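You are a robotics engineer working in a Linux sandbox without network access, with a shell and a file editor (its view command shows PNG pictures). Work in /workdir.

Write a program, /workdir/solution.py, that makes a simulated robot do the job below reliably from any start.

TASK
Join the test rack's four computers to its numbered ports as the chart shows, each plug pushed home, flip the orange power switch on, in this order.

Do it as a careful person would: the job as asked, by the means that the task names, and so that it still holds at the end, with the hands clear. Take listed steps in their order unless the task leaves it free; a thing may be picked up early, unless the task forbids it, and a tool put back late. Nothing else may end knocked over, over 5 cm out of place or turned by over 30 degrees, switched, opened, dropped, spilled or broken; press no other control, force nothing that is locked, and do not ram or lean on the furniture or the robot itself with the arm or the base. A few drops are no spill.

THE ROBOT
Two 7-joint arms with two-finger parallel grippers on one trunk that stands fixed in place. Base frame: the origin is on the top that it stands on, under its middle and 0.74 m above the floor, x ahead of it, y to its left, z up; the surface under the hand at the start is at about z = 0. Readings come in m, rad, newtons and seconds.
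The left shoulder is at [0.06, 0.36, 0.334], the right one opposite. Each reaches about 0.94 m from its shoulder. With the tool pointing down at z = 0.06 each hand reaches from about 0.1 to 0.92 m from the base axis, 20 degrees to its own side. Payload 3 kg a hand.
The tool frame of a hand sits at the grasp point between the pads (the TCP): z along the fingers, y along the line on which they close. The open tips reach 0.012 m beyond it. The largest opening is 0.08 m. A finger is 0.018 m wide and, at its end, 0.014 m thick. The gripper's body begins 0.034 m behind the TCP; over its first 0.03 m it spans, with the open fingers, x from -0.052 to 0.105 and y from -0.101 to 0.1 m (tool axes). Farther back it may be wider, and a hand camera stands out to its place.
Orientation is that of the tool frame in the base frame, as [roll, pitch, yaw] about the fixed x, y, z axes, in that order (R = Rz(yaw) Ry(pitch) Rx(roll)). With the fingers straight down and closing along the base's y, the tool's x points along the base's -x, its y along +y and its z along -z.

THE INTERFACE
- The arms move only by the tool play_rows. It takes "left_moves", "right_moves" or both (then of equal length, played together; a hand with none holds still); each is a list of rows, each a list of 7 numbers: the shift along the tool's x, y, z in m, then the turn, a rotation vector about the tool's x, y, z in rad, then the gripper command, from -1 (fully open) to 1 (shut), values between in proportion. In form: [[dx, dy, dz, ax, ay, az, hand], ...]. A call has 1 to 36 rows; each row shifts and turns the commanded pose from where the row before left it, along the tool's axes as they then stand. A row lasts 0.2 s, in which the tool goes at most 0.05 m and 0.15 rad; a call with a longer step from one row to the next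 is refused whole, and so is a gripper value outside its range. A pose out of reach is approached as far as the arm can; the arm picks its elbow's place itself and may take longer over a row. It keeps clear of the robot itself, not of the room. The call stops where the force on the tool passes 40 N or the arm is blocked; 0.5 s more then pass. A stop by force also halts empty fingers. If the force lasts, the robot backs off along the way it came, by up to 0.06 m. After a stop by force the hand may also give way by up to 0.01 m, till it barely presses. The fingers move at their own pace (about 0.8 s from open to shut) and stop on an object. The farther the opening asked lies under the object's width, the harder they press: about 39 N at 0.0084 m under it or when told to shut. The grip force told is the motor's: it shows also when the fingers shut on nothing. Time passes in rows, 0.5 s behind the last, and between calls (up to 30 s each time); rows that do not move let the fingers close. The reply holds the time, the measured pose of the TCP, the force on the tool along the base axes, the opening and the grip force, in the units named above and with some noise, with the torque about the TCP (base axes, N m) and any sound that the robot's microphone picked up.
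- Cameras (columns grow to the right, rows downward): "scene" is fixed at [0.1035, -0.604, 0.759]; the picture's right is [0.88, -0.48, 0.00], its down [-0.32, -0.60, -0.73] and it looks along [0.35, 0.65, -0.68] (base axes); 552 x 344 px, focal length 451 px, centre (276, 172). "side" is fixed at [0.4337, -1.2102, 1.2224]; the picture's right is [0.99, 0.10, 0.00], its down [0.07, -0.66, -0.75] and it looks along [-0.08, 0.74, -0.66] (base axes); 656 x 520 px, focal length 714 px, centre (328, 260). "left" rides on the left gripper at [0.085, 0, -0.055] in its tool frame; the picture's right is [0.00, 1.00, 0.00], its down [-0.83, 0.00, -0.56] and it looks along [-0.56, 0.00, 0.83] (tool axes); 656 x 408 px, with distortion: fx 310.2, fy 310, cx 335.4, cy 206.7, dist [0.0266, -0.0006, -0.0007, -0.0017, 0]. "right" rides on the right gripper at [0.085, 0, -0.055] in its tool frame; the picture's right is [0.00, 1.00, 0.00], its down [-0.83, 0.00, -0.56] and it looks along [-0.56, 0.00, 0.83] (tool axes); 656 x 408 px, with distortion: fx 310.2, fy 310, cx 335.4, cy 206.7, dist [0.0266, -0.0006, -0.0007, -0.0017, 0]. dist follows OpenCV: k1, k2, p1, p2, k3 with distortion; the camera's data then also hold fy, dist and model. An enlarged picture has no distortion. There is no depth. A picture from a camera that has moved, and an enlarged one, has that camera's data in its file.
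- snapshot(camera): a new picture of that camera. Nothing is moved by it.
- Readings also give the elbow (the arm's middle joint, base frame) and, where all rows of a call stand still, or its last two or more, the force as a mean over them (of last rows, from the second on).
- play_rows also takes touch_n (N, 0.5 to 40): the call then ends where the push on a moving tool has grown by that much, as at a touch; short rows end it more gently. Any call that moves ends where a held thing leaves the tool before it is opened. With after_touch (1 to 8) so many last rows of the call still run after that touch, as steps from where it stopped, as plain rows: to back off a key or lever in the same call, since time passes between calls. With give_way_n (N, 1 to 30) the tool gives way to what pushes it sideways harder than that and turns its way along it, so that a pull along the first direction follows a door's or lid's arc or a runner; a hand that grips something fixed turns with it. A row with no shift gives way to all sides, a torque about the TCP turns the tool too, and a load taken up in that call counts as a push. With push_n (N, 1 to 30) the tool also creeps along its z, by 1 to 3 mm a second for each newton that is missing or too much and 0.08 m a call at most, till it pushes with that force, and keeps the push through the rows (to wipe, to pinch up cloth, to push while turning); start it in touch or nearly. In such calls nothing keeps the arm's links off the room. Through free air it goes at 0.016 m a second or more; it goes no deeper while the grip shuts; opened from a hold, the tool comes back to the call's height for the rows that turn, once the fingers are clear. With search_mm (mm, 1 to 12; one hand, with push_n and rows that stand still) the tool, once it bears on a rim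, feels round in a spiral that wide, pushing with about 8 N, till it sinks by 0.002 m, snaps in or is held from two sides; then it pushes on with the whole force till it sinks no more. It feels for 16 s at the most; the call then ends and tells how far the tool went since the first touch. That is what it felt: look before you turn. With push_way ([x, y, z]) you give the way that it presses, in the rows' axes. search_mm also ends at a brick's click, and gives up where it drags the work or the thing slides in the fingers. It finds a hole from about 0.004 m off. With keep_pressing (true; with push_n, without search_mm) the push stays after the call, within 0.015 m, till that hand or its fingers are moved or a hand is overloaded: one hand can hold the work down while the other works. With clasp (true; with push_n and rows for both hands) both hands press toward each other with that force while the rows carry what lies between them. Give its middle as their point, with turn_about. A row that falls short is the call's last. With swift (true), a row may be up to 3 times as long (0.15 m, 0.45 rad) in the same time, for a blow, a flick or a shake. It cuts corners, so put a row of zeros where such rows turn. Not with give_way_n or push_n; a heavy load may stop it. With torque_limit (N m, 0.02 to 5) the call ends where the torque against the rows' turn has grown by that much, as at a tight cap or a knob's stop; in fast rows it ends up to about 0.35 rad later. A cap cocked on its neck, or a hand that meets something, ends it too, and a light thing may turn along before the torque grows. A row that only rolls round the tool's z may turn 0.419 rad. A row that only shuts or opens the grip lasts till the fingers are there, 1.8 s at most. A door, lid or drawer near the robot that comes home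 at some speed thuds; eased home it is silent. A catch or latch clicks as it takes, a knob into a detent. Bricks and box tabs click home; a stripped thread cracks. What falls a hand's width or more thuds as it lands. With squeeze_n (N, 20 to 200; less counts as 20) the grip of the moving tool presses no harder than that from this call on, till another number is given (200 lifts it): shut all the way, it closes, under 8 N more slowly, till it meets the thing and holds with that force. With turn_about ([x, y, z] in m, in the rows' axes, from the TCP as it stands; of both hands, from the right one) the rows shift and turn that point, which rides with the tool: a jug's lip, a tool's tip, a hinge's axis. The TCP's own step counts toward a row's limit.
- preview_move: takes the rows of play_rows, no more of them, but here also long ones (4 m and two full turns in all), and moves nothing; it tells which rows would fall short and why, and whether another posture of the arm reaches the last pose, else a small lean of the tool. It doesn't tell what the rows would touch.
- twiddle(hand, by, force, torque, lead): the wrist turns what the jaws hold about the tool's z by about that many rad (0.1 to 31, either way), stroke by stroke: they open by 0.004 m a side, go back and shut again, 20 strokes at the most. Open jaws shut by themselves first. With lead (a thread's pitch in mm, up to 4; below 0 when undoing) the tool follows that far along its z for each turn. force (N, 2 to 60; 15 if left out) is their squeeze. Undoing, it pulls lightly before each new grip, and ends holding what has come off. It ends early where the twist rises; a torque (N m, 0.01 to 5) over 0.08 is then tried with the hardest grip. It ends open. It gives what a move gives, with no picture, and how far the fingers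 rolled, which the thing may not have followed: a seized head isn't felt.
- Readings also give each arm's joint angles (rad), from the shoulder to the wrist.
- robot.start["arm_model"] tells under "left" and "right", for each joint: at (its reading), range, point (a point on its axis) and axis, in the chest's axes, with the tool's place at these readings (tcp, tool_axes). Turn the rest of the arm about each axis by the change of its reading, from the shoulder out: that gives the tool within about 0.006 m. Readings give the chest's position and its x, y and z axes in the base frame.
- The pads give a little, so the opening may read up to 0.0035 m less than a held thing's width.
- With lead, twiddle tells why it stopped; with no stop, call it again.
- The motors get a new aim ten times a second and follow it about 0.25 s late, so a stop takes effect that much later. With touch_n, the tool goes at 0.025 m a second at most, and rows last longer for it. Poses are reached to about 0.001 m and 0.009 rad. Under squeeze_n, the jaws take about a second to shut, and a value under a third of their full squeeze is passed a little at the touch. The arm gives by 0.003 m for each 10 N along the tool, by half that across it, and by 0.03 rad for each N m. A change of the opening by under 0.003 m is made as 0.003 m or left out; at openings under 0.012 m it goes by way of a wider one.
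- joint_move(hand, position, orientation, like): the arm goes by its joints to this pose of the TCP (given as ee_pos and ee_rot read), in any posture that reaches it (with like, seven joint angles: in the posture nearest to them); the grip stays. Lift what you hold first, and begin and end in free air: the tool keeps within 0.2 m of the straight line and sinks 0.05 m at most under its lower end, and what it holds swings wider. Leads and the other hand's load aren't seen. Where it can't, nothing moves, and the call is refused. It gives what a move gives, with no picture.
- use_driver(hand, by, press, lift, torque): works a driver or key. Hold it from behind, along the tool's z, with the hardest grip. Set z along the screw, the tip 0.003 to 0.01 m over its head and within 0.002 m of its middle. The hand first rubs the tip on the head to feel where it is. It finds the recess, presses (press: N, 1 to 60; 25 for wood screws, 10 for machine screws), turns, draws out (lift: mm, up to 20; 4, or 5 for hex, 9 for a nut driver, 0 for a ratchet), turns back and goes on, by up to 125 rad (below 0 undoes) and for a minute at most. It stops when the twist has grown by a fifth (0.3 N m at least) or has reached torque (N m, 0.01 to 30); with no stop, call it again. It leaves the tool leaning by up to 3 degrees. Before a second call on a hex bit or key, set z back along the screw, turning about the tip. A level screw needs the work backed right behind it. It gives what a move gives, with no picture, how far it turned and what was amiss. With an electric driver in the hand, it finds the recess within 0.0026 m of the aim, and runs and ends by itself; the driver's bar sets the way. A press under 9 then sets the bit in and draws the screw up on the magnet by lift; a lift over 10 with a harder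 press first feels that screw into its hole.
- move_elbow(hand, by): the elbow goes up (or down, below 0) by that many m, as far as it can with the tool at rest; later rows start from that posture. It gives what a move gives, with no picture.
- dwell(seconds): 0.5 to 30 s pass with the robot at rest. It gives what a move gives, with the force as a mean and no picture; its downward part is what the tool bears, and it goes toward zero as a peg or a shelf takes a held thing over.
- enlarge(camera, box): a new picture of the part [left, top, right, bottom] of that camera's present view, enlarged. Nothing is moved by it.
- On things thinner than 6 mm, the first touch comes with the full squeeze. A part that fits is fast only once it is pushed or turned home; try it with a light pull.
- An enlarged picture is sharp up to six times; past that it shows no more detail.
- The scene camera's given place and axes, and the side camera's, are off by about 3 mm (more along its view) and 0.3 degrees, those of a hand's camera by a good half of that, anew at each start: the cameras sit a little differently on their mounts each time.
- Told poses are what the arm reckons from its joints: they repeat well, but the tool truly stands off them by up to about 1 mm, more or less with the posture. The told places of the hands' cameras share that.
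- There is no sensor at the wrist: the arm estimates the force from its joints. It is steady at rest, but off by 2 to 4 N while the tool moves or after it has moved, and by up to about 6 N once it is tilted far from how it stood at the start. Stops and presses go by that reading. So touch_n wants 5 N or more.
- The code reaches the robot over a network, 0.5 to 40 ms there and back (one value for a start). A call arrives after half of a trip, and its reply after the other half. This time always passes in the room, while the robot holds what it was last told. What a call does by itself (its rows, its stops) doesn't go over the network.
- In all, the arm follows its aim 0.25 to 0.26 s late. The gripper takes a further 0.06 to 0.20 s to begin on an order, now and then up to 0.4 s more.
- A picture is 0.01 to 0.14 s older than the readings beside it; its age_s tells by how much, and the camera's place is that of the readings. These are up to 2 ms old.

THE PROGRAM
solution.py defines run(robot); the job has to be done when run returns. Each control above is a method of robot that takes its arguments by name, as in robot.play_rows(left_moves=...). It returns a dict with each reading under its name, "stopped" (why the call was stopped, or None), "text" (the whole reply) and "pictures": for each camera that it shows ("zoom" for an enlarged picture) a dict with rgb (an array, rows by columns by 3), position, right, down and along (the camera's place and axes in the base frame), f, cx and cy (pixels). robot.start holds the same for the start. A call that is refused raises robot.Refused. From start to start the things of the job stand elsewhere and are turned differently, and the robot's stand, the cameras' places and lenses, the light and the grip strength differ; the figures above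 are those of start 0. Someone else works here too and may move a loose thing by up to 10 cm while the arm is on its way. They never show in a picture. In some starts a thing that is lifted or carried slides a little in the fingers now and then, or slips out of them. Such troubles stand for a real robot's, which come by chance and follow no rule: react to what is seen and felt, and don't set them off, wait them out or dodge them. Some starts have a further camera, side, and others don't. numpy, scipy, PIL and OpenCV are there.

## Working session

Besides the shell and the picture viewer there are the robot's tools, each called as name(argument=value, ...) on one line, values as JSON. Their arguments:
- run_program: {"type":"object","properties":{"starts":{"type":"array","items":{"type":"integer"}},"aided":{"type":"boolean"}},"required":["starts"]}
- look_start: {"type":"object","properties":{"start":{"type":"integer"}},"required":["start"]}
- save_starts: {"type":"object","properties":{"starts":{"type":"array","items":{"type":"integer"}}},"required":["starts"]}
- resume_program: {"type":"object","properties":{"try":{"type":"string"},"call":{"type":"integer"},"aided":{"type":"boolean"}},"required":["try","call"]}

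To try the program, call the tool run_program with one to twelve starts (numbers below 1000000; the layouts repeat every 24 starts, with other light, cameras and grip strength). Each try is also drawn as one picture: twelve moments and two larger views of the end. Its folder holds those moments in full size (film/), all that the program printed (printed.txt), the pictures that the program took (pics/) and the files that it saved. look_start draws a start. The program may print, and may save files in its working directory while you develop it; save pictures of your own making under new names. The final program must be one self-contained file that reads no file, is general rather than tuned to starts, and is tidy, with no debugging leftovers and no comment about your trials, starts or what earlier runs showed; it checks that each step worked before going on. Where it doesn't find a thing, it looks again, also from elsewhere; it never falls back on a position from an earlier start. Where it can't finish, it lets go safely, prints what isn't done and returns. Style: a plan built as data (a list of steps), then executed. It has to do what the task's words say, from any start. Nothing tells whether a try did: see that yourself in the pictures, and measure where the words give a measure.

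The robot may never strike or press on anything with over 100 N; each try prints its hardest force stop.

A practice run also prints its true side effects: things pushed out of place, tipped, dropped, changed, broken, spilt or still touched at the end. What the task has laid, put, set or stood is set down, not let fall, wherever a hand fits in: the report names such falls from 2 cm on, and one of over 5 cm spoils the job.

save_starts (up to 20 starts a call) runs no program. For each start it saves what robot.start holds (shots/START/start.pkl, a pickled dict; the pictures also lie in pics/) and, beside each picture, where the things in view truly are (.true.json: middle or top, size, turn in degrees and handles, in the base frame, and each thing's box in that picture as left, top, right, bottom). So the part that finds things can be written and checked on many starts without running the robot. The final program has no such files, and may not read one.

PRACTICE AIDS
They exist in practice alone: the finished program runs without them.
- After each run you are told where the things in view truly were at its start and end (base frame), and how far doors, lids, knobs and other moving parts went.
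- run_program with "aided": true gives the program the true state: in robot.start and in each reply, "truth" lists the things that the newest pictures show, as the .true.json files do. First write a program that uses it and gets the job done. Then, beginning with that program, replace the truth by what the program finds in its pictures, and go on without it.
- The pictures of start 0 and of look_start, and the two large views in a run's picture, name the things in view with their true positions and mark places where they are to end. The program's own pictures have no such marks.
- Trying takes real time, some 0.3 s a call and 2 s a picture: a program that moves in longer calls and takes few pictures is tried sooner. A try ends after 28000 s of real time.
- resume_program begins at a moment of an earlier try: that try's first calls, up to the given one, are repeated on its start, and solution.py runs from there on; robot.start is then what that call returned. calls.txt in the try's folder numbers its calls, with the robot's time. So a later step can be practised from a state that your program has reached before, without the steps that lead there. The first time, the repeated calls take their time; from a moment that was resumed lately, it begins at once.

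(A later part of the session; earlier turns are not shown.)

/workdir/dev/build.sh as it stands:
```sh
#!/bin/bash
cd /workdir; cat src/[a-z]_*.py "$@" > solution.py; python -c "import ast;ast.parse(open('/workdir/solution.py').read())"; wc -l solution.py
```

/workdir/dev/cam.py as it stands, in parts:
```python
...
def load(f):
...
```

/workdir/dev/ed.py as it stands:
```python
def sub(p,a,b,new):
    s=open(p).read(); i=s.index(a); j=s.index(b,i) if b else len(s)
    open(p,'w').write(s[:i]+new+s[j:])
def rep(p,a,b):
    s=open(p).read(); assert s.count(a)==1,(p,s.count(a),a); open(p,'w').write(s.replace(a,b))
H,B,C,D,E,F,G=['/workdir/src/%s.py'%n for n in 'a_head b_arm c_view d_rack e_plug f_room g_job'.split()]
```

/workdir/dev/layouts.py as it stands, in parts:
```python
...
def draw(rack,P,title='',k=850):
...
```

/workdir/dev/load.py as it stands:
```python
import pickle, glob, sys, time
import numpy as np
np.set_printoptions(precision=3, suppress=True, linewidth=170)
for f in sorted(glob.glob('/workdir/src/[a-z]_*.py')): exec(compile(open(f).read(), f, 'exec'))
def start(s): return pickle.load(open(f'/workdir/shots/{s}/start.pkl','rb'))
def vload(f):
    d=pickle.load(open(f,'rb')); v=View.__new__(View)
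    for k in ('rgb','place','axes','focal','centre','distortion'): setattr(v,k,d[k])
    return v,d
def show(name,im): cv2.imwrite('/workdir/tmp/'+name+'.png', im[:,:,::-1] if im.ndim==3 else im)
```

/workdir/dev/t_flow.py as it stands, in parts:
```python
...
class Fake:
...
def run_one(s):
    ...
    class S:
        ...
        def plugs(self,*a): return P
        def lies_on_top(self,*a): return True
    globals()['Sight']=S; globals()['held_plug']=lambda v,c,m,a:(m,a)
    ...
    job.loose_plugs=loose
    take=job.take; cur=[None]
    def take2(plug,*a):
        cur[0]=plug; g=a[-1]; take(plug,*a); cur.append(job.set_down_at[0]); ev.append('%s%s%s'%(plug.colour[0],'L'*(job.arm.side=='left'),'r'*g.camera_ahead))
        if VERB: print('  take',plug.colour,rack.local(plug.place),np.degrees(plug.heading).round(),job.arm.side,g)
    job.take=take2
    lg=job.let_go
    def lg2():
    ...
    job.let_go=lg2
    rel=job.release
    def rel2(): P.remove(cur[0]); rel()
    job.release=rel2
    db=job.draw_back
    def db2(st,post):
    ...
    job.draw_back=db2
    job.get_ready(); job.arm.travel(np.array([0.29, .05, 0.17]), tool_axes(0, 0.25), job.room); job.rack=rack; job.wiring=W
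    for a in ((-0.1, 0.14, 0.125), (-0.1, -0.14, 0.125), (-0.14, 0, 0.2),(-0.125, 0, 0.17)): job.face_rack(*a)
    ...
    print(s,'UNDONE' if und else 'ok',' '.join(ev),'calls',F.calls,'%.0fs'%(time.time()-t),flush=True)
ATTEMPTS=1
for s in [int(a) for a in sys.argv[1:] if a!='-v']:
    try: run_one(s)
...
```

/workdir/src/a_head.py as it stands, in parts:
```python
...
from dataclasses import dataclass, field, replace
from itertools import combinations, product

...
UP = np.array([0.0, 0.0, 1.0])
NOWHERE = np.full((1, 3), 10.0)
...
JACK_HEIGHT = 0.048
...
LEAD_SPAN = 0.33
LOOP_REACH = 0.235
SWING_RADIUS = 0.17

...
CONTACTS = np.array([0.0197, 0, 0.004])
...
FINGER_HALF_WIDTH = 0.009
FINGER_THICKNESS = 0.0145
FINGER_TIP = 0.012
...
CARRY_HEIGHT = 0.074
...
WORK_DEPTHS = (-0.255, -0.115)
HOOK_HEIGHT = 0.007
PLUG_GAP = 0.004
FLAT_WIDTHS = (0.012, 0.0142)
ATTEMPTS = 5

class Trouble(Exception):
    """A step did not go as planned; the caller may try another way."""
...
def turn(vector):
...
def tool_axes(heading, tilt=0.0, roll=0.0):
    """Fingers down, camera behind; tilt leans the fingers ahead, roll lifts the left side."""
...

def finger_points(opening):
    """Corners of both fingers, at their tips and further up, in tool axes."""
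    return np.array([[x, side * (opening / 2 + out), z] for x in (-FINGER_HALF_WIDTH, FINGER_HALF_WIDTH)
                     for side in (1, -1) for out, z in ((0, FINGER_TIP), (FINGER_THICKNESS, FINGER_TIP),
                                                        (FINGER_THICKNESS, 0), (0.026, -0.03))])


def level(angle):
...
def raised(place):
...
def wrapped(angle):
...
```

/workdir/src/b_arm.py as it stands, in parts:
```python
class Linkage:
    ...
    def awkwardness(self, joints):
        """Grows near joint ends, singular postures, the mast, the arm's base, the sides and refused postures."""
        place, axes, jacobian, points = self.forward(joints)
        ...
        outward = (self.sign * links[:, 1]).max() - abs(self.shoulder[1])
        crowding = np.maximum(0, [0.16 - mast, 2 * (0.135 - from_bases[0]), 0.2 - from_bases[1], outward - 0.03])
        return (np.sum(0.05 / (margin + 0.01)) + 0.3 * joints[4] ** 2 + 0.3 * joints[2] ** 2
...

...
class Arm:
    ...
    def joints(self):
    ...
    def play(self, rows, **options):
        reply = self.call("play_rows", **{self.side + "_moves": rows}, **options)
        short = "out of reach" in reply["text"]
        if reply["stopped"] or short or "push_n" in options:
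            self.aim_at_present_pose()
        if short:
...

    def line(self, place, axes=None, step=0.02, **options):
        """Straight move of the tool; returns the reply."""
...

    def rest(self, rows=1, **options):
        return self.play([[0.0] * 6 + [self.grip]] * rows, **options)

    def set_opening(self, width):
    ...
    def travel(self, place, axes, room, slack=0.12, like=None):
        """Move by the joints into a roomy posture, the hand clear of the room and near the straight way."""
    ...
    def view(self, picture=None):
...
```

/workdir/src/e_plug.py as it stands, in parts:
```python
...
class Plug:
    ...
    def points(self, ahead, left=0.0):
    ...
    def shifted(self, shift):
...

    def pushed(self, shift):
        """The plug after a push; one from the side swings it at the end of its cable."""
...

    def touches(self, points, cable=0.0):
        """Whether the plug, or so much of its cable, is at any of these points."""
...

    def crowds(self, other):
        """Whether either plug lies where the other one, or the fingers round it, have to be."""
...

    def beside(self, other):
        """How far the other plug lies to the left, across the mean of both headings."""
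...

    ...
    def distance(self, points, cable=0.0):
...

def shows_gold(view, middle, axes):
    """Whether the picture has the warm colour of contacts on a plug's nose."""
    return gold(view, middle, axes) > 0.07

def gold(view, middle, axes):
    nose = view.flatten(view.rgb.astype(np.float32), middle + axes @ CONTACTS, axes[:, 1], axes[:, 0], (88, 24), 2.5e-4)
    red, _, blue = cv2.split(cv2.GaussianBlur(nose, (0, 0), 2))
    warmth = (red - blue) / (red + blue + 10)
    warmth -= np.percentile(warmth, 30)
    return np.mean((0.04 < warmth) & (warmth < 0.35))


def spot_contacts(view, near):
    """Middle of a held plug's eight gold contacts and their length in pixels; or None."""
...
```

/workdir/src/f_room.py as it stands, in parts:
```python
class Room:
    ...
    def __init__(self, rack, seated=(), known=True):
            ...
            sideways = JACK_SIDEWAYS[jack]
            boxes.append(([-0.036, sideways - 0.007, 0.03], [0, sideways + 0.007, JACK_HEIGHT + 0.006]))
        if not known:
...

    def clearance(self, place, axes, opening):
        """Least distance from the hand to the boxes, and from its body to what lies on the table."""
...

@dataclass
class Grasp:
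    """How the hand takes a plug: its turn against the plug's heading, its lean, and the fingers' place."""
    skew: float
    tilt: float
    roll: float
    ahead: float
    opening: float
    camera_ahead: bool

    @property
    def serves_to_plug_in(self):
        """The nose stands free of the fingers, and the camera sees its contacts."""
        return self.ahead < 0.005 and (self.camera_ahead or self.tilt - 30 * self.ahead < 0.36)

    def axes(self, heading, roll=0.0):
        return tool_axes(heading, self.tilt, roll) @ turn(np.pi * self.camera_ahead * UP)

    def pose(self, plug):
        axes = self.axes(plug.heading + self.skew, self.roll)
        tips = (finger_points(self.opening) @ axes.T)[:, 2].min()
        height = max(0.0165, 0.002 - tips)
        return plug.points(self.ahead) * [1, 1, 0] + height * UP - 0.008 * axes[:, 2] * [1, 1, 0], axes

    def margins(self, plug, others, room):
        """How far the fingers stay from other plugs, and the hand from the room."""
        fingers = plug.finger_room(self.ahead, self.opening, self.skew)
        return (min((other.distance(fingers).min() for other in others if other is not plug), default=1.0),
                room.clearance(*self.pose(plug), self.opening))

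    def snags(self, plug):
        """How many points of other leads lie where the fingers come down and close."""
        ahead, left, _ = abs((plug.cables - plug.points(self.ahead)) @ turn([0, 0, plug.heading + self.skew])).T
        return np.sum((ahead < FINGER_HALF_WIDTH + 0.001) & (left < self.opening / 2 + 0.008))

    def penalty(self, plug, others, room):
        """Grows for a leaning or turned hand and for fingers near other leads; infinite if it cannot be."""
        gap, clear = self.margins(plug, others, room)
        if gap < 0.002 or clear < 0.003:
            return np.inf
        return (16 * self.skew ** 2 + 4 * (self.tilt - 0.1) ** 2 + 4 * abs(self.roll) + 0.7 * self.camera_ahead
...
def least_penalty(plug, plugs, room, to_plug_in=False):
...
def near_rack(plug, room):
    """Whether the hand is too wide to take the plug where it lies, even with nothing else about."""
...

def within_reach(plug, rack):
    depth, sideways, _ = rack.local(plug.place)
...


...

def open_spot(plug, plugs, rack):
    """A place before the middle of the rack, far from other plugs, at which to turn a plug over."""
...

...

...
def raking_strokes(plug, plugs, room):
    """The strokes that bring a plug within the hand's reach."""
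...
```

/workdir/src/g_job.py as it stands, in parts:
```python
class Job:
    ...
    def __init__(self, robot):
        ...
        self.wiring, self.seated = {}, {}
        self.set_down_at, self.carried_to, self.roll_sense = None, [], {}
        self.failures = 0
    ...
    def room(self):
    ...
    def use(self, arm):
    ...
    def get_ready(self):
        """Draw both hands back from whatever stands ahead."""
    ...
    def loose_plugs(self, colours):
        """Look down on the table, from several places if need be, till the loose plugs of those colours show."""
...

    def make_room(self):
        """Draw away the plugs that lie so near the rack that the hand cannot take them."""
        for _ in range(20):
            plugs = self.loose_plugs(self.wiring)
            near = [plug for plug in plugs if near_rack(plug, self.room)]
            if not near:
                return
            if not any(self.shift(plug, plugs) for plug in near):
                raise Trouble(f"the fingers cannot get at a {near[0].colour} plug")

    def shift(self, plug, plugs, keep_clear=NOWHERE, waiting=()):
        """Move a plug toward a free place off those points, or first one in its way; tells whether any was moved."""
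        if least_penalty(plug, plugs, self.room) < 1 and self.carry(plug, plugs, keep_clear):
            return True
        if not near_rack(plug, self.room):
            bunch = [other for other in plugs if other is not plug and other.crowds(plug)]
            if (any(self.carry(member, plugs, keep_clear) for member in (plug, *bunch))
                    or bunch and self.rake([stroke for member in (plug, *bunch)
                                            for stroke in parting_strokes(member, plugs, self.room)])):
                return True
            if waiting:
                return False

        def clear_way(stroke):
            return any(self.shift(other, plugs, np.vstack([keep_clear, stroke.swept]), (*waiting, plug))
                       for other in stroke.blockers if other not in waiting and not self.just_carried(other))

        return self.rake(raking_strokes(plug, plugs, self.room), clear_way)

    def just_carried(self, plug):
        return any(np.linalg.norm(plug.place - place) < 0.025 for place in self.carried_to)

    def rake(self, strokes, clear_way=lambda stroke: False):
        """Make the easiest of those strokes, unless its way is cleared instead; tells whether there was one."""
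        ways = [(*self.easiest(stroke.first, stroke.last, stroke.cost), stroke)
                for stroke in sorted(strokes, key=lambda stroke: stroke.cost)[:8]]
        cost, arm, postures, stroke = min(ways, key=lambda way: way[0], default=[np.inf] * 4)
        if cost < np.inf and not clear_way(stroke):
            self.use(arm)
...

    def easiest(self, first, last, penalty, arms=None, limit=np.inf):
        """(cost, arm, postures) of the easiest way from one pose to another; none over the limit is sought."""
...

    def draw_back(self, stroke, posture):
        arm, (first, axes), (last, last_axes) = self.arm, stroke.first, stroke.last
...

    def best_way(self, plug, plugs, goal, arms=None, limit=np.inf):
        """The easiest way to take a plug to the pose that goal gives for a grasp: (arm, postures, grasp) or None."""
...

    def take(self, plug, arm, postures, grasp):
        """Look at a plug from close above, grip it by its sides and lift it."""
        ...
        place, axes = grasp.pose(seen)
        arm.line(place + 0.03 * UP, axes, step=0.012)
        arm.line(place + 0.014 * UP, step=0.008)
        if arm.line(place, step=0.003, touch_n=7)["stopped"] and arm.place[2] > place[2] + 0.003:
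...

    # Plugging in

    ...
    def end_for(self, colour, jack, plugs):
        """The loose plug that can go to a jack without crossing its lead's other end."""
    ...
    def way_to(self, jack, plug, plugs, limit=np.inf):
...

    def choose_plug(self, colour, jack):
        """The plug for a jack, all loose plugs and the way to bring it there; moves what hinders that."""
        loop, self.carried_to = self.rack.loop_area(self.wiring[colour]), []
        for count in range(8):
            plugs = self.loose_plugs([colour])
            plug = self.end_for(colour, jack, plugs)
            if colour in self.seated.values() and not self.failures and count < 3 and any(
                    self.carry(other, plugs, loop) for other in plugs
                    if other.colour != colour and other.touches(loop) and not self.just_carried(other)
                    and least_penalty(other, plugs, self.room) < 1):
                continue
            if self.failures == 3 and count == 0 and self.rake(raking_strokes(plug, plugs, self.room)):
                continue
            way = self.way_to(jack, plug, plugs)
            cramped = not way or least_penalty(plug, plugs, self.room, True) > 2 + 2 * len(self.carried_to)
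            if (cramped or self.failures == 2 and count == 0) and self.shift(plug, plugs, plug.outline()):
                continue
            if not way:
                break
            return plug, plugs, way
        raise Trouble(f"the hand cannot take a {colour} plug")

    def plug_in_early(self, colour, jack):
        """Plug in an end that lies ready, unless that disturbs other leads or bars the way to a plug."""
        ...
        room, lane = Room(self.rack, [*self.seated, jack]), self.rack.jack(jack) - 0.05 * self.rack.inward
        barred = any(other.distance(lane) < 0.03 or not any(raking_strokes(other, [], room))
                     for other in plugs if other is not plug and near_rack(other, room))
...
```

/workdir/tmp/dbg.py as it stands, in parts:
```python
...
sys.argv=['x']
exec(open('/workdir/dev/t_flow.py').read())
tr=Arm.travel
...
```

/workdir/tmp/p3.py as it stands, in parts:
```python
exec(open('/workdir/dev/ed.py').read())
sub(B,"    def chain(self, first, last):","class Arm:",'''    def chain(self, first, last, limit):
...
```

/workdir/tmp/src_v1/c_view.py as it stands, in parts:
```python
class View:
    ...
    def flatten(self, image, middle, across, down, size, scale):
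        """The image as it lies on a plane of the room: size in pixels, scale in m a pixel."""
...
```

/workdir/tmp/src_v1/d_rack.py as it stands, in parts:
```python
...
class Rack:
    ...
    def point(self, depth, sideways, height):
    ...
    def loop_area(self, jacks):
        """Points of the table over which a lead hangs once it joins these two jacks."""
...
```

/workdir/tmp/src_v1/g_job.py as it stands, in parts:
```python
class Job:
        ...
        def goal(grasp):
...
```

```bash
cd /workdir; rm -rf tmp/src_v2; cp -r src tmp/src_v2; cat > tmp/e1.py <<'E'
exec(open('/workdir/dev/ed.py').read())
# ---- head
rep(H,"SWING_RADIUS = 0.17","SWING_RADIUS = 0.15")
rep(H,'''    return np.array([[x, side * (opening / 2 + out), z] for x in (-FINGER_HALF_WIDTH, FINGER_HALF_WIDTH)
                     for side in (1, -1) for out, z in ((0, FINGER_TIP), (FINGER_THICKNESS, FINGER_TIP),
                                                        (FINGER_THICKNESS, 0), (0.026, -0.03))])''',
'''    return np.array([[x, side * (opening / 2 + share * out), z]
                     for x in (-FINGER_HALF_WIDTH, FINGER_HALF_WIDTH) for side in (1, -1) for share in (0, 0.5, 1)
                     for out, z in ((FINGER_THICKNESS, FINGER_TIP), (FINGER_THICKNESS, 0), (0.026, -0.03))])''')
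rep(H,'"""Corners of both fingers, at their tips and further up, in tool axes."""','"""Points round both fingers, at their tips and further up, in tool axes."""')
rep(H,"HOOK_HEIGHT = 0.007\n","")
rep(H,"def finger_points(opening):","@lru_cache\ndef finger_points(opening):")
rep(H,"from itertools import","from functools import lru_cache\nfrom itertools import")
# ---- arm
rep(B,'''        crowding = np.maximum(0, [0.16 - mast, 2 * (0.135 - from_bases[0]), 0.2 - from_bases[1], outward - 0.03])''',
'''        crowding = np.maximum(0, [0.16 - mast, 2 * (0.135 - from_bases[0]), 0.2 - from_bases[1], outward - 0.03,
                                  0.25 * (1.25 - joints[3])])''')
rep(B,'"""Grows near joint ends, singular postures, the mast, the arm\'s base, the sides and refused postures."""',
 '"""Grows near joint ends, singular, stretched and refused postures, the mast, the bases and the sides."""')
rep(B,'''        short = "out of reach" in reply["text"]
        if reply["stopped"] or short or "push_n" in options:
''','''        pressed = "push_n" in options
        short = "out of reach" in reply["text"] and not pressed and np.linalg.norm(self.aim - self.place) > 0.003
        if reply["stopped"] or short or pressed:
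''')
rep(B,'''    def rest(self, rows=1''','''    def lower(self, place, axes=None):
        """Go down gently, but no further than to a touch; tells whether the tool got there."""
        self.line(place, axes, step=0.004, touch_n=7)
        return self.place[2] < place[2] + 0.003

    def rest(self, rows=1''')
# ---- plug
sub(E,"    def pushed(self, shift):","    def touches(",'''    def swung(self, sideways):
        heading = self.heading + sideways / SWING_RADIUS
        return replace(self, place=self.points(-SWING_RADIUS) + SWING_RADIUS * level(heading), heading=heading)

    def pushed(self, shift):
        """The plug after a push; one from the side swings it at the end of its cable."""
        sideways = shift @ level(self.heading + np.pi / 2)
        if abs(sideways) < 0.6 * np.linalg.norm(shift):
            return self.shifted(shift)
        return self.swung(shift @ shift / sideways)

''')
sub(E,"    def crowds(self, other):","    def beside(","")
sub(E,"def shows_gold(view","def spot_contacts(",'''def shows_gold(view, middle, axes):
    """Whether the picture has the warm colour of contacts on a plug's nose."""
    nose = view.flatten(view.rgb, middle + axes @ CONTACTS, axes[:, 1], axes[:, 0], (88, 24), 2.5e-4)
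    red, _, blue = cv2.split(cv2.GaussianBlur(nose.astype(np.float32), (0, 0), 2))
    warmth = (red - blue) / (red + blue + 10)
    warmth -= np.percentile(warmth, 30)
    return np.mean((0.04 < warmth) & (warmth < 0.35)) > 0.07


''')
# ---- room
rep(F,'''            boxes.append(([-0.036, sideways - 0.007, 0.03], [0, sideways + 0.007, JACK_HEIGHT + 0.006]))''',
'''            boxes += [([-0.036, sideways - 0.007, -1], [0, sideways + 0.007, JACK_HEIGHT + 0.006]),
                      ([-0.06, sideways - 0.007, -1], [0, sideways + 0.007, JACK_HEIGHT - 0.01])]''')
sub(F,"def within_reach(plug","def open_spot(","")
sub(F,"@dataclass\nclass Stroke:",None,"")
s=open(F).read().rstrip()+"\n\n\n"; open(F,'w').write(s)
open('/workdir/src/f_tidy.py','w').write('''@dataclass
class Stroke:
    """The shut fingers are set down behind a plug, or on it where they do not fit, and drawn back."""
    first: tuple
    last: tuple
    on_top: bool


@dataclass
class Move:
    """What may be done with a loose plug: it stays, is carried, or is pushed by a stroke that meets the blockers."""
    cost: float
    plug: Plug
    result: Plug
    stroke: Stroke = None
    blockers: tuple = ()

    @property
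    def stays(self):
        return self.result is self.plug


def within_reach(plug, rack):
    depth, sideways, _ = rack.local(plug.place)
    return WORK_DEPTHS[0] < depth < WORK_DEPTHS[1] and abs(sideways) < 0.22 and np.hypot(*plug.place[:2]) > 0.16


def carries(plug, rack, penalty):
    """Short carries. Swings leave the rest of a lead where it is; a pull along the cable drags it."""
    for sideways, ahead in product(0.008 * np.arange(-15, 16), 0.012 * np.arange(-3, 8)):
        swung = plug.swung(sideways)
        result = swung.shifted(ahead * level(swung.heading))
        if within_reach(result, rack) and np.hypot(sideways, ahead) > 0.01:
            yield Move(0.04 + 0.02 * penalty + abs(sideways) + 2.5 * abs(ahead), plug, result)


def edge_pose(point, height, heading, tilt):
    """Pose of the shut hand whose fingers' lowest edge lies over that point."""
    axes = tool_axes(heading, tilt)
    return np.r_[point[:2], height] - axes @ [FINGER_HALF_WIDTH, 0, FINGER_TIP], axes


def under_tips(edge, heading, plugs, travel=0.0):
    """The plugs that the shut fingers meet, as they stand with their edge there and are drawn back."""
    ahead, left = np.meshgrid(np.arange(2 * FINGER_HALF_WIDTH, -travel - 0.001, -0.003),
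                              np.linspace(-1, 1, 7) * FINGER_THICKNESS)
    tips = edge + ahead[..., None] * level(heading) + left[..., None] * level(heading + np.pi / 2)
    return [plug for plug in plugs if plug.distance(tips).min() < 0.002]


def footholds(plug, heading, others, room):
    """(cost, edge, gap, height, tilt) of places for the shut fingers behind a plug, or else behind its cable."""
    frame = turn([0, 0, heading])
    for back, lane in ((0.002, 0), *product([0.002], (0.009, -0.009, 0.016, -0.016)), (0.04, 0), (0.06, 0)):
        middle, height = plug.points(-back) + lane * frame[:, 1], 0.007 if back < 0.03 else 0.001
        outline = (plug.outline(back + 0.01) - middle) @ frame
        behind = outline[abs(outline[:, 1]) < FINGER_THICKNESS + 0.002, 0].max()
        for lack, tilt in product((0, 0.0015, 0.003, 0.005, 0.008, 0.011, 0.014), (0.1, 0.3, 0.5)):
            gap = 0.004 + 0.005 * tilt - lack
            edge = middle + (behind + gap) * frame[:, 0]
            if ((lack < 0.004 or tilt > 0.2) and room.clearance(*edge_pose(edge, height, heading, tilt), 0) > 0.002
                    and not under_tips(edge, heading, others)):
                cost = abs(lane) + 3 * back + 15 * lack + 0.05 * len(under_tips(edge, heading, others, 0.04))
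                yield cost, edge, gap, height, tilt
                break


def pushes(plug, plugs, room):
    """The strokes that bring a plug to a place within the hand's reach."""
    others = [other for other in plugs if other is not plug and np.linalg.norm(other.place - plug.place) < 0.2]
    for heading in (plug.heading, *(room.rack.heading + 0.2 * np.arange(-15, 16))):
        back, lengths = -level(heading), np.arange(0.004, 0.15, 0.007)
        way = [plug.pushed(length * back) for length in lengths]
        ends = [n for n in range(2, len(way)) if within_reach(way[n], room.rack)][:9]
        holds = list(footholds(plug, heading, others, room)) if ends else []
        if not holds:
            continue
        cost, edge, gap, height, tilt = min(holds, key=lambda hold: hold[0])
        cost += 0.2 * np.cos(heading - plug.heading) ** 2 + 0.02 * wrapped(heading - room.rack.heading) ** 2
        first, blockers = edge_pose(edge, height, heading, tilt), set()
        for n, (length, result) in enumerate(zip(lengths, way[:ends[-1] + 1])):
            blockers.update(under_tips(edge + length * back, heading, others),
                            [other for other in others if n and other.distance(result.outline(0.04), 0.06).min() < 0])
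            if n in ends:
                last = edge_pose(edge + (length + gap) * back, min(height, 0.005), heading, max(0.1, tilt - 7 * length))
                yield Move(0.04 + cost + length, plug, result, Stroke(first, last, gap < 0.004), tuple(blockers))


def hindrance(firsts, seconds):
    """For each pair of plugs: how much the second crowds the first, and how near to the first the cables cross."""
    (places, aheads), (other_places, other_aheads) = [
        np.transpose([(complex(*plug.place[:2]), np.exp(1j * plug.heading)) for plug in plugs])
        for plugs in (firsts, seconds)]
    strands = other_places[:, None] + np.arange(0.0165, -0.14, -0.01) * other_aheads[:, None]
    local = (strands - places[:, None, None]) / aheads[:, None, None]
    ahead, left = local.real, abs(local.imag)
    crowding = np.maximum(np.minimum(0.022 - abs(ahead + 0.003), 0.042 - left), np.minimum(0.04 - abs(ahead), 0.024 - left))
    crossing = ((left < np.where(abs(ahead) < 0.015, 0.022, 0.008))
                * np.interp(ahead, [-0.14, -0.03, 0.024, 0.03], [0, 0.15, 0.15, 0]))
    return np.array([2500 * np.clip(crowding[..., :4].max(2), 0, 0.015) ** 2, crossing.max(2)])


def clashes(firsts, seconds, needed=None):
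    """For each pair of moves of two plugs, what it costs that they get in each other's way."""
    before, after = [hindrance(*pair) + hindrance(*pair[::-1]).swapaxes(1, 2)
                     for pair in (([firsts[0].plug], [seconds[0].plug]),
                                  ([move.result for move in firsts], [move.result for move in seconds]))]
    (first_stays, first_meets), (second_stays, second_meets) = [
        np.transpose([(move.stays, others[0].plug in move.blockers) for move in own])
        for own, others in ((firsts, seconds), (seconds, firsts))]
    matters = ~np.outer(first_stays, second_stays) | (needed in (firsts[0].plug, seconds[0].plug))
    return (0.5 * after[0] * matters + np.maximum(0, after[1] - before[1])
            + 0.3 * (np.outer(first_meets, second_stays) | np.outer(first_stays, second_meets)))


def next_move(options, needed):
    """Choose for each plug the move that fits best with the others; returns the one to make first, or None."""
    chosen, totals = np.zeros((1, 0), int), np.zeros(1)
    for own in options:
        costs = totals[:, None] + [move.cost for move in own]
        for other, column in zip(options, chosen.T):
            used, where = np.unique(column, return_inverse=True)
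            costs += clashes([other[n] for n in used], own, needed)[where]
        rows, columns = np.unravel_index(np.argsort(costs, axis=None)[:1500], costs.shape)
        chosen, totals = np.c_[chosen[rows], columns], costs[rows, columns]

    def turn_of(move):
        hindered = sum(clashes([move], own[:1]).item() for own in options if own[0].plug is not move.plug)
        return hindered + move.plug.place[0]

    return min((own[n] for own, n in zip(options, chosen[0]) if n), key=turn_of, default=None)


''')
# ---- job
sub(G,"    def make_room(self):","    def easiest(",'''    def make_room(self):
        """Draw away the plugs that lie so near the rack that the hand cannot take them."""
        for _ in range(20):
            plugs = self.loose_plugs(self.wiring)
            near = [plug for plug in plugs if near_rack(plug, self.room)]
            if not near:
                return
            if not self.tidy(plugs, dict.fromkeys(near, 1.0)):
                raise Trouble(f"the fingers cannot get at a {near[0].colour} plug")

    def tidy(self, plugs, burdens, needed=None, keep_clear=NOWHERE):
        """Make one move toward a better order; burdens tell what it costs to leave a plug. Tells whether it did."""
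        options = [[Move(burdens.get(plug, 0), plug, plug), *self.moves(plug, plugs, keep_clear)] for plug in plugs]
        for _ in range(8):
            move = next_move(options, needed)
            if move is None:
                break
            if self.push(move.stroke) if move.stroke else self.carry(move.plug, move.result, plugs):
                return True
            for other in options[plugs.index(move.plug)][1:]:
                other.cost += (np.linalg.norm(other.result.place - move.result.place) < 0.02
                               and bool(other.stroke) == bool(move.stroke))
        return False

    def moves(self, plug, plugs, keep_clear):
        """The ways to move a plug; places on cables, at those points or where a lead will hang cost more."""
        penalty, leads = least_penalty(plug, plugs, self.room), list(self.wiring)
        moves = [*(carries(plug, self.rack, penalty) if penalty < np.inf else ()),
                 *(pushes(plug, plugs, self.room) if penalty > 0.45 else ())]
        loops = np.vstack([NOWHERE, *(self.rack.loop_area(self.wiring[lead]) for lead in leads[:leads.index(plug.colour)])])
        cables = plug.cables[np.min([other.distance(plug.cables, 0.12) for other in plugs], 0) > 0.006]
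        for move in moves:
            move.cost += (0.3 * move.result.touches(keep_clear) + 0.02 * move.result.touches(loops)
                          + min(0.08, 0.005 * np.sum(move.result.distance(cables) < 0.014)))
        return [move for move in moves if all(np.linalg.norm(move.result.place - self.rack.jack(jack)) < LEAD_SPAN
                                              for jack in self.wiring[plug.colour] if jack in self.seated)]

''')
sub(G,"    def draw_back(self, stroke","    def best_way(",'''    def push(self, stroke):
        """Make a stroke with the hand either way round; tells whether an arm can."""
        ways = []
        for spin in (0, np.pi):
            first, last = [(place, axes @ turn(spin * UP)) for place, axes in (stroke.first, stroke.last)]
            if min(self.room.clearance(*pose, 0) for pose in (first, last)) > 0.001:
                ways.append((*self.easiest(first, last, spin / 4), Stroke(first, last, stroke.on_top)))
        cost, arm, postures, stroke = min(ways, key=lambda way: way[0], default=[np.inf] * 4)
        if cost < HARDEST_WAY:
            self.use(arm)
            self.draw_back(stroke, postures[0])
        return cost < HARDEST_WAY

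    def draw_back(self, stroke, posture):
        arm, (first, axes), (last, last_axes) = self.arm, stroke.first, stroke.last
        back = (last - first) * [1, 1, 0] / np.linalg.norm((last - first)[:2])
        arm.set_opening(0)
        arm.travel(raised(first + 0.02 * back), axes, self.room, like=posture)
        if not (arm.lower(first + 0.014 * UP) and arm.lower(first)):
            if not stroke.on_top or arm.place[2] > first[2] + 0.012:
                raise Trouble("something is in the fingers' way")
            arm.line(arm.aim - 0.002 * UP)
            last, last_axes = arm.aim + 0.024 * back, axes
        arm.line(last, last_axes, step=0.005, touch_n=15)
        arm.line(arm.aim - 0.004 * back + 0.004 * UP)
        arm.line(raised(arm.aim))

    def carry(self, plug, goal, plugs):
        """Carry a plug low over the table; tells whether an arm can."""
        way = self.best_way(plug, plugs, lambda grasp: grasp.pose(goal), limit=HARDEST_WAY)
        if way:
            self.take(plug, *way, lift=0.02)
            place, axes = self.set_down_at = way[2].pose(goal)
            self.arm.line(place + 0.02 * UP, axes, step=0.005, touch_n=15)
            self.set_down(np.r_[self.arm.aim[:2], place[2]])
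        return bool(way)

''')
rep(G,"    def take(self, plug, arm, postures, grasp):","    def take(self, plug, arm, postures, grasp, lift=0.058):")
sub(G,"        arm.line(place + 0.03 * UP, axes, step=0.012)\n        arm.line(place + 0.014","    # Plugging in",'''        if not (arm.lower(place + 0.03 * UP, axes) and arm.lower(place)):
            raise Trouble(f"something is in the fingers' way at the {plug.colour} plug")
        self.set_down_at = arm.place, axes
        arm.set_opening(0)
        arm.line(place + lift * UP, step=0.012)
        if not 0.006 < arm.opening < 0.019:
            raise Trouble(f"the {plug.colour} plug is not held well")

    def set_down(self, place):
        arm = self.arm
        arm.lower(place)
        self.set_down_at = None
        arm.set_opening(arm.opening + 0.008)
        arm.line(arm.aim + 0.014 * UP)
        arm.set_opening(0.036)

    def let_go(self):
        """Set a held plug down on its place, and lift the hand."""
        arm = self.arm
        if self.set_down_at is not None and arm.opening > 0.002:
            place, axes = self.set_down_at
            arm.line(raised(arm.aim), step=0.01)
            try:
                arm.travel(raised(place), axes, self.room, slack=0.015)
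            except Trouble:
                depth, sideways, _ = self.rack.local(arm.aim)
                place = self.rack.point(min(depth, WORK_DEPTHS[1]), sideways, place[2])
                arm.line(raised(place))
            self.set_down(place)
        self.set_down_at = None
        if arm.place[2] < CARRY_HEIGHT - 0.003:
            arm.line(raised(arm.aim), step=0.01)

''')
rep(G,"        self.set_down_at, self.carried_to, self.roll_sense = None, [], {}","        self.set_down_at, self.roll_sense = None, {}")
sub(G,"    def choose_plug(self","    def plug_in_early(",'''    def choose_plug(self, colour, jack):
        """The plug for a jack, all loose plugs and the way to bring it there; moves what hinders that."""
        closes = colour in self.seated.values() and not self.failures
        loop = self.rack.loop_area(self.wiring[colour]) if closes else NOWHERE
        for count in range(8):
            plugs = self.loose_plugs([colour])
            plug = self.end_for(colour, jack, plugs)
            way = self.way_to(jack, plug, plugs)
            burdens = {other: near_rack(other, self.room) or 0.25 * (other is not plug and other.touches(loop))
                       for other in plugs if count < 3}
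            cramped = not way or least_penalty(plug, plugs, self.room, True) > 2 + count
            if self.failures > 1 and count == 0 or not way:
                burdens[plug] = 0.5 + near_rack(plug, self.room)
            elif cramped:
                burdens[plug] = 0.04 * min(10, least_penalty(plug, [], self.room, True))
            if (cramped or any(burdens.values())) and self.tidy(plugs, burdens, plug, loop):
                continue
            if not way:
                break
            return plug, plugs, way
        raise Trouble(f"the hand cannot take a {colour} plug")

''')
rep(G,"not any(raking_strokes(other, [], room))","not any(move.cost < 0.25 for move in pushes(other, [], room))")
rep(H,"ATTEMPTS = 5","HARDEST_WAY = 12\nATTEMPTS = 5")
E
python tmp/e1.py; dev/build.sh; awk 'length>120{print FILENAME": "FNR}' src/*.py
```

```text
1603 solution.py
src/f_tidy.py: 97
src/g_job.py: 117
```

```bash
cd /workdir; cat > tmp/e2.py <<'E'
exec(open('/workdir/dev/ed.py').read())
T='/workdir/src/f_tidy.py'
rep(T,'''    crowding = np.maximum(np.minimum(0.022 - abs(ahead + 0.003), 0.042 - left), np.minimum(0.04 - abs(ahead), 0.024 - left))
''','''    crowding = np.maximum(np.minimum(0.022 - abs(ahead + 0.003), 0.042 - left),
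                          np.minimum(0.04 - abs(ahead), 0.024 - left))
''')
rep(T,"return hindered + move.plug.place[0]","return 3 * hindered + move.plug.place[0]")
rep(G,'''        loops = np.vstack([NOWHERE, *(self.rack.loop_area(self.wiring[lead]) for lead in leads[:leads.index(plug.colour)])])
''','''        loops = np.vstack([NOWHERE, *map(self.rack.loop_area, leads[:leads.index(self.wiring[plug.colour])])])
''')
rep(G,"least_penalty(plug, plugs, self.room), list(self.wiring)","least_penalty(plug, plugs, self.room), list(self.wiring.values())")
rep(G,"self.tidy(plugs, burdens, plug, loop)","self.tidy(plugs, burdens, plug if cramped else None, loop)")
P='/workdir/dev/t_flow.py'
sub(P,"    lg=job.let_go","    rel=job.release",'''    ca=job.carry
    def ca2(plug,goal,plugs):
        r=ca(plug,goal,plugs)
        if r:
            d=(goal.place-plug.place)@turn([0,0,(plug.heading+goal.heading)/2]); plug.place,plug.heading=goal.place,goal.heading; ev[-1]='(%s s%.0f%s)'%(ev[-1],d[1]*1e3,' a%.0f'%(d[0]*1e3)*int(abs(d[0])>.003))
        else: ev.append('nocarry')
        return r
    job.carry=ca2
''')
sub(P,"    db=job.draw_back","    job.get_ready()",'''    db=job.draw_back; nm=next_move0; last=[None]
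    def nm2(*a): last[0]=nm(*a); return last[0]
    globals()['next_move']=nm2
    def db2(st,post):
        db(st,post); m=last[0]; p=m.plug; d=(m.result.place-p.place)
        q=p.pushed(0.012*d/np.linalg.norm(d)) if st.on_top else m.result
        d=(q.place-p.place)@turn([0,0,(p.heading+q.heading)/2])
        p.place,p.heading=q.place,q.heading; ev.append('[%s%s%s s%.0f%s]'%(p.colour[0],'L'*(job.arm.side=='left'),'^'*int(st.on_top)+'!'*len(m.blockers),d[1]*1e3,' a%.0f'%(d[0]*1e3)*int(abs(d[0])>.003)))
    job.draw_back=db2
    mr=job.make_room
    def mr2():
        a=draw(rack,P,str(s),640); ev.append('|'); mr(); ev.append('|'); pickle.dump(np.hstack([a,draw(rack,P,'after',640)]),open('/workdir/tmp/flow_%02d.pkl'%s,'wb'))
    job.make_room=mr2
''')
rep(P,"ATTEMPTS=1\n","ATTEMPTS=1; next_move0=next_move\n")
rep(P,"def lies_on_top(self,*a): return True","def lies_on_top(self,*a): return '-e' in sys.argv")
rep(P,"if a!='-v']","if a[0]!='-']")
rep(P,"cur.append(job.set_down_at[0]); ","")
rep(P,"def take2(plug,*a):","def take2(plug,*a,**k):")
rep(P,"take(plug,*a); ","take(plug,*a,**k); ")
E
python tmp/e2.py; export OMP_NUM_THREADS=1; (python dev/t_flow.py 11 13 0 1 2 3 4 5 6 7 8 9 > tmp/f1.txt 2>&1 &  python dev/t_flow.py 10 12 14 15 16 17 18 19 20 21 22 23 > tmp/f2.txt 2>&1; wait); cat tmp/f1.txt tmp/f2.txt
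```

```text
11 ok | (g s24) (r s-64) (g s24) (g s9 a48) (r s-64) [b s67] [b s80] [y s-67] [y s-62] | yr b g rr yr b g rr calls 267 50s
13 ok | (r s-48) (g s16) (r s-48) (y s-71) (b s102) [y s-68] [b s60] | yr b g rr yr b g rr calls 243 36s
0 ok | (g s16) (g s16) (b s40) [b s40] (yr s-71 a35) [y s-77] | yr b g rr (r s-32) yr b g rr calls 242 33s
1 ok | (gL s24) (r s-48) (g s24) (r s-48) [y s-77] [b s80] [y s-73] [b s75] | yr b g rr yr b g rr calls 253 42s
2 ok | (r s-40) (r s-40) (y s-64) [b s93] [y s-60] [b s87] | yr b g rr yr (g s24) b g rr calls 242 40s
   !! line unreachable right [ 0.211 -0.105  0.074]
3 ok | (g s32) (b s24) [y s-80] [g s32] [b s25] [y s-73] | yr b g rr yr (g s40) b g rr calls 236 36s
4 ok | (r s-19 a48) (r s-117) (b s41 a12) [b s32] (b s0 a12) [y s-94] [g s100] [y s-87] [g^ s13] [g s80] | yr b g rr yr b g rr calls 273 44s
5 ok | (r s-64) (r s-40) (y s-66 a12) [b s67] [y s-60] [b s60] | yr b g rr yr b g rr calls 227 40s
6 ok | (b s34 a24) [b s32] [y s-114] [y s-107] | yr b g rr yr (gL s16) b gLr rr calls 228 34s
7 ok | (g s24) (g s24) (y s-16) (b s40) [y s-18] [b s39] | yr (r s0 a-12) b g rr (r s-56) yr b g rr calls 257 43s
8 ok | nocarry (rr s-77 a23) (r s-79) [b s46] (b s76 a-12) [y s-84] [b s109] [y s-80] | yr b g rr yr b g rr calls 243 48s
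plug the blue lead into its computer: the hand cannot take a blue plug
9 ok | (r s-40) (r s17 a12) (g s0 a12) (y s-94) (b s-0 a60) (b s-0 a12) (b s0 a-12) (b s0 a12) (b s-0 a-12) (b s0 a12) (b s-0 a-12) (b s0 a12) (b s-0 a-12) (b s0 a12) (b s-0 a-12) (b s0 a12) (b s-0 a-12) (b s0 a12) (b s-0 a-12) (b s0 a12) | (b s-0 a-12) (b s0 a12) (b s-0 a-12) [y s-64] yr (b s0 a12) (b s-0 a-12) (b s0 a12) (b s-0 a-12) (b s0 a12) (b s-0 a-12) (b s0 a12) (b s-0 a-12) (b s0 a12) (b s-0 a-12) (b s0 a12) g (b s16) (b s16) (b s-16) rr (b s-16) (b s16) (b s-16) yr (b s16) (b s16) (b s-16) b [bL s90] g rr b calls 791 110s
plug the yellow lead into its computer: the hand cannot take a yellow plug
10 ok | (g s24) (r s-64) (g s24) (r s-33 a12) (r s-0 a12) (r s-16) (r s16) (r s-16) (r s16) (r s-16) (r s16) (r s-16) (r s16) (r s-16) (r s16) (r s-16) (r s16) (r s-16) (r s16) (r s-16) | (r s16) (r s-16) (r s16) (r s-16) (r s16) (r s-16) (r s16) (r s-16) (r s16) (r s-16) (r s16) [b s67] [b s60] b (r s-16) (r s16) (r s-16) g (r s16) (r s-16) (r s16) rr [y s-94] [y s-90] yr b g (y s-136 a44) rr y calls 693 128s
12 ok | nocarry nocarry nocarry (b s77 a23) nocarry (r s0 a-24) (y s-31 a-12) [y s-32] [b s82] | yr b g rr nocarry nocarry nocarry nocarry nocarry nocarry (rr s49 a-35) (rr s16) yr b g rr calls 246 49s
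14 ok | (g s16) (g s16) (r s54 a36) (r s-16) [y s-109] [b s60] [b s60] [y^ s-13] [y s-87] | yr b g rr (r s-8 a12) yr b g rr calls 273 39s
   !! line unreachable right [ 0.169 -0.107  0.075]
15 ok | (r s71) (gL s32) (gLr s-0 a-24) [b s87] (yr s-94) [b s82] [y s-84] | yr b g r yr (gL s40) b g rr calls 267 47s
16 ok | (g s24) (g s-0 a24) (g s-17 a24) (y s-26 a24) [y s-26] [b s100] [b^ s13] [b s80] | yr b g rr (r s-24) yr (g s32) b g rr calls 276 38s
17 ok | (gL s46 a-12) (rr s-24) (gL s24) (rr s-24) (y s-61 a-12) [b s80] [y s-60] [b s74] | yr b g rr yr b gLr rr calls 274 54s
18 ok | (b s9 a48) | yr b g rr nocarry (rr s83 a-11) yr (g s16) b g r calls 201 27s
   !! line unreachable right [ 0.299 -0.197  0.074]
19 ok | (r s-16) [r s-18] [bL s94] (y s-16) [bL s87] (yr s-35 a-36) | yr b g rr (r s-32) y bLr g rr calls 257 37s
20 ok | (r s-16) (r s-16) [y s-73] [y s-66] (b s64) [b s62] | yr b (g s40) [g s18] g rr yr (gL s32) b g rr calls 270 48s
21 ok | (gL s64) (g s48) (b s48) (y s-24) [b s46] [y s-25] | yr b g (r s-24) [r s-18] rr yr b g rr calls 262 40s
22 ok | (g s79) (g s74 a12) [y s-40] (y s-71) [b s93] [b s87] [y s-102] | yr b g rr (r s-16) yr b g rr calls 249 32s
23 ok | [b s87] [b s80] | yr b g rr (r s-87) yr b g rr calls 192 19s
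```

```bash
cd /workdir; cat > tmp/e3.py <<'E'
exec(open('/workdir/dev/ed.py').read())
T='/workdir/src/f_tidy.py'
sub(T,"@dataclass\nclass Stroke:","    @property\n    def stays",'''@dataclass
class Stroke:
    """The shut fingers are set down behind a plug, or on it where they do not fit, and drawn back."""
    first: tuple
    last: tuple
    on_top: bool
    swept: np.ndarray


@dataclass
class Move:
    """What may be done with a loose plug, at a cost: it stays, is carried, or is pushed by a stroke."""
    cost: float
    plug: Plug
    result: Plug
    stroke: Stroke = None

''')
sub(T,"def pushes(plug","def next_move(",'''def pushes(plug, plugs, room):
    """The strokes that bring a plug to a place within the hand's reach."""
    others = [other for other in plugs if other is not plug and np.linalg.norm(other.place - plug.place) < 0.15]
    for heading in (plug.heading, *(room.rack.heading + 0.2 * np.arange(-15, 16))):
        back, across = -level(heading), np.outer([-0.01, 0, 0.01], level(heading + np.pi / 2))
        lengths = [length for length in np.arange(0.018, 0.15, 0.007)
                   if within_reach(plug.pushed(length * back), room.rack)][:9]
        holds = list(footholds(plug, heading, others, room)) if lengths else []
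        if not holds:
            continue
        cost, edge, gap, height, tilt = min(holds, key=lambda hold: hold[0])
        cost += 0.04 + 0.2 * np.cos(heading - plug.heading) ** 2 + 0.02 * wrapped(heading - room.rack.heading) ** 2
        for length in lengths:
            swept = np.vstack([np.vstack([plug.pushed(part * back).points(np.linspace(0.02, -0.06, 5)),
                                          edge + part * back + across]) for part in np.linspace(0.01, length, 7)])
            last = edge_pose(edge + (length + gap) * back, min(height, 0.005), heading, max(0.1, tilt - 7 * length))
            yield Move(cost + length, plug, plug.pushed(length * back),
                       Stroke(edge_pose(edge, height, heading, tilt), last, gap < 0.004, swept))


def seen_from(plugs, groups):
    """How far each point of each group lies ahead of each plug, and how far beside it."""
    places, aheads = np.transpose([(complex(*plug.place[:2]), np.exp(1j * plug.heading)) for plug in plugs])
    local = (np.asarray(groups) @ [1, 1j, 0] - places[:, None, None]) / aheads[:, None, None]
    return local.real, abs(local.imag)


def hindrance(firsts, seconds):
    """For each pair of plugs: how much the second crowds the first, and how near to the first the cables cross."""
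    ahead, beside = seen_from(firsts, [plug.points(np.arange(0.0165, -0.14, -0.01)) for plug in seconds])
    crowding = np.maximum(np.minimum(0.022 - abs(ahead + 0.003), 0.042 - beside),
                          np.minimum(0.04 - abs(ahead), 0.024 - beside))
    crossing = ((beside < np.where(abs(ahead) < 0.015, 0.022, 0.008))
                * np.interp(ahead, [-0.14, -0.03, 0.024, 0.03], [0, 0.15, 0.15, 0]))
    return np.array([1250 * np.clip(crowding[..., :4].max(2), 0, 0.015) ** 2, crossing.max(2)])


def in_the_way(firsts, seconds):
    """For each pair of moves, whether the first one's plug lies and remains on the way of the second one's stroke."""
    pushing = [n for n, move in enumerate(seconds) if move.stroke]
    met = np.zeros((len(firsts) + 1, len(seconds)), bool)
    if pushing:
        ahead, beside = seen_from([firsts[0].plug, *(move.result for move in firsts)],
                                  [seconds[n].stroke.swept for n in pushing])
        met[:, pushing] = np.any((beside < np.interp(ahead, [-0.09, -0.02, 0.024, 0.032], [0.004, 0.013, 0.013, 0],
                                                     left=0)), axis=2)
    return met[0] & met[1:]


def clashes(firsts, seconds, needed=None):
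    """For each pair of moves of two plugs, what it costs that they hinder each other."""
    before, after = [hindrance(*pair) + hindrance(*pair[::-1]).swapaxes(1, 2)
                     for pair in (([firsts[0].plug], [seconds[0].plug]),
                                  ([move.result for move in firsts], [move.result for move in seconds]))]
    untouched = np.outer([move.stays for move in firsts], [move.stays for move in seconds])
    return (after[0] * (~untouched | (needed in (firsts[0].plug, seconds[0].plug)))
            + np.maximum(0, after[1] - before[1]) + 0.3 * (in_the_way(firsts, seconds) | in_the_way(seconds, firsts).T))


''')
rep(G,"Stroke(first, last, stroke.on_top)))","replace(stroke, first=first, last=last)))")
rep(G,"        for _ in range(8):\n            move = next_move","        for _ in range(12):\n            move = next_move")
rep(G,"move.result.place) < 0.02\n","move.result.place) < 0.025\n")
P='/workdir/dev/t_flow.py'
rep(P,"'!'*len(m.blockers)","'!'*sum(int(in_the_way([Move(0,o,o)],[m]).item()) for o in P if o is not p)")
E
python tmp/e3.py; cat > dev/flow_all.sh <<'E'
#!/bin/bash
cd /workdir; export OMP_NUM_THREADS=1; (python dev/t_flow.py 0 1 2 3 4 5 6 7 8 9 10 11 "$@" > tmp/f1.txt 2>&1 &  python dev/t_flow.py 12 13 14 15 16 17 18 19 20 21 22 23 "$@" > tmp/f2.txt 2>&1; wait); cat tmp/f1.txt tmp/f2.txt | cut -c1-260
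python - <<'F'
exec(open('/workdir/dev/load.py').read())
ims=[pickle.load(open('/workdir/tmp/flow_%02d.pkl'%s,'rb')) for s in range(24)]
show('a',np.vstack([np.hstack(ims[i*2:i*2+2]) for i in range(12)]))
F
E
chmod +x dev/flow_all.sh; dev/flow_all.sh
```

```text
0 ok | (g s16) (g s16) (b s40) [b s40] (yr s-71 a35) [y s-77] | yr b g rr (r s-32) yr b g rr calls 242 33s
1 ok | (gL s24) (r s-48) (g s24) (r s-48) [y s-77] [b s80] [y s-73] [b s75] | yr b g rr yr b g rr calls 253 40s
2 ok | (r s-40) (r s-40) (y s-64) [b s93] [y s-60] [b s87] | yr b g rr yr (g s24) b g rr calls 242 40s
   !! line unreachable right [ 0.211 -0.105  0.074]
3 ok | (g s32) (b s24) [y s-80] [g s32] [b s25] [y s-73] | yr b g rr yr (g s40) b g rr calls 236 36s
4 ok | (r s-19 a48) (r s-117) (b s50 a12) [b s46] [y s-94] [g s100] [y s-87] [g^ s13] [g s82] | yr b g rr yr b g rr calls 258 41s
5 ok | (r s-64) (r s-40) (y s-66 a12) [b s67] [y s-60] [b s60] | yr b g rr yr b g rr calls 227 40s
6 ok | (b s34 a24) [b s32] [y s-114] [y s-107] | yr b g rr yr (gL s16) b gLr rr calls 228 32s
7 ok | (g s24) (g s26 a24) (y s-16) (b s40) [y s-18] [b s39] | yr (r s0 a-12) b g rr (r s-56) yr b g rr calls 257 44s
8 ok | (g s16) (g s16) nocarry (rr s-77 a23) (r s-79) [y s-84] [b s123] [b s109] [y s-80] | yr b g rr yr b g rr calls 256 49s
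9 ok | (r s-40) (g s9 a24) (r s17 a12) (g s0 a12) (y s-94) (bL s94 a23) [y s-66] [bL s94] | yr b g rr yr bLr g rr calls 271 39s
10 ok | (r s-29 a60) (r s-109) [y s-94] (b s61 a-12) [b s60] [y s-90] | yr b g rr (r s-48) yr (g s24) b g r calls 259 33s
11 ok | (g s24) (r s-64) (g s24) (g s9 a48) (r s-64) [b s67] [b s80] [y s-67] [y s-62] | yr b g rr yr b g rr calls 267 42s
12 ok | nocarry nocarry (b s77 a23) nocarry (r s0 a-24) (y s-31 a-12) [y s-32] [b s82] | yr b g rr nocarry nocarry nocarry nocarry nocarry (rr s49 a-35) (rr s16) yr b g rr calls 246 47s
13 ok | (r s-48) (g s16) (r s-48) (y s-71) (b s102) [y s-68] [b s60] | yr b g rr yr b g rr calls 243 33s
14 ok | (g s16) (g s16) [b s60] (r s46 a48) [y s-108] [b s60] [y^ s-13] [y s-87] | yr b g rr (r s-8 a12) yr b g rr calls 259 36s
   !! line unreachable right [ 0.169 -0.107  0.075]
15 ok | (r s71) (gL s32) (gLr s-0 a-24) [b s87] (yr s-94) [b s82] [y s-84] | yr b g r yr (gL s40) b g rr calls 267 47s
16 ok | (g s-0 a48) (g s109) (y s-26 a24) [y s-26] [b s100] [b^ s13] [b s80] | yr b g rr (r s-24) yr b g rr calls 251 34s
17 ok | (gL s46 a-12) (rr s-24) (gL s24) (rr s-24) (y s-61 a-12) [b s80] [y s-60] [b s74] | yr b g rr yr b gLr rr calls 274 52s
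18 ok | (b s9 a48) | yr b g rr nocarry (rr s83 a-11) yr (g s16) b g r calls 201 27s
   !! line unreachable right [ 0.299 -0.197  0.074]
19 ok | (r s-16) [r s-18] [bL s94] (y s-16) [bL s87] (yr s-35 a-36) | yr b g rr (r s-32) y bLr g rr calls 257 38s
20 ok | (r s-16) (r s-16) [y s-73] [y s-66] (b s64) [b s62] | yr b (g s40) [g s18] g rr yr (gL s32) b g rr calls 270 46s
21 ok | (gL s64) (g s48) (b s48) (y s-24) [b s46] [y s-25] | yr b g rr (r s-24) yr b g rr calls 252 39s
22 ok | (g s79) (g s74 a12) [y s-104] [b s93] [b s87] [y s-102] | yr b g rr (r s-16) yr b g rr calls 236 29s
23 ok | [b s87] [b s80] | yr b g rr (r s-87) yr b g rr calls 192 19s
```

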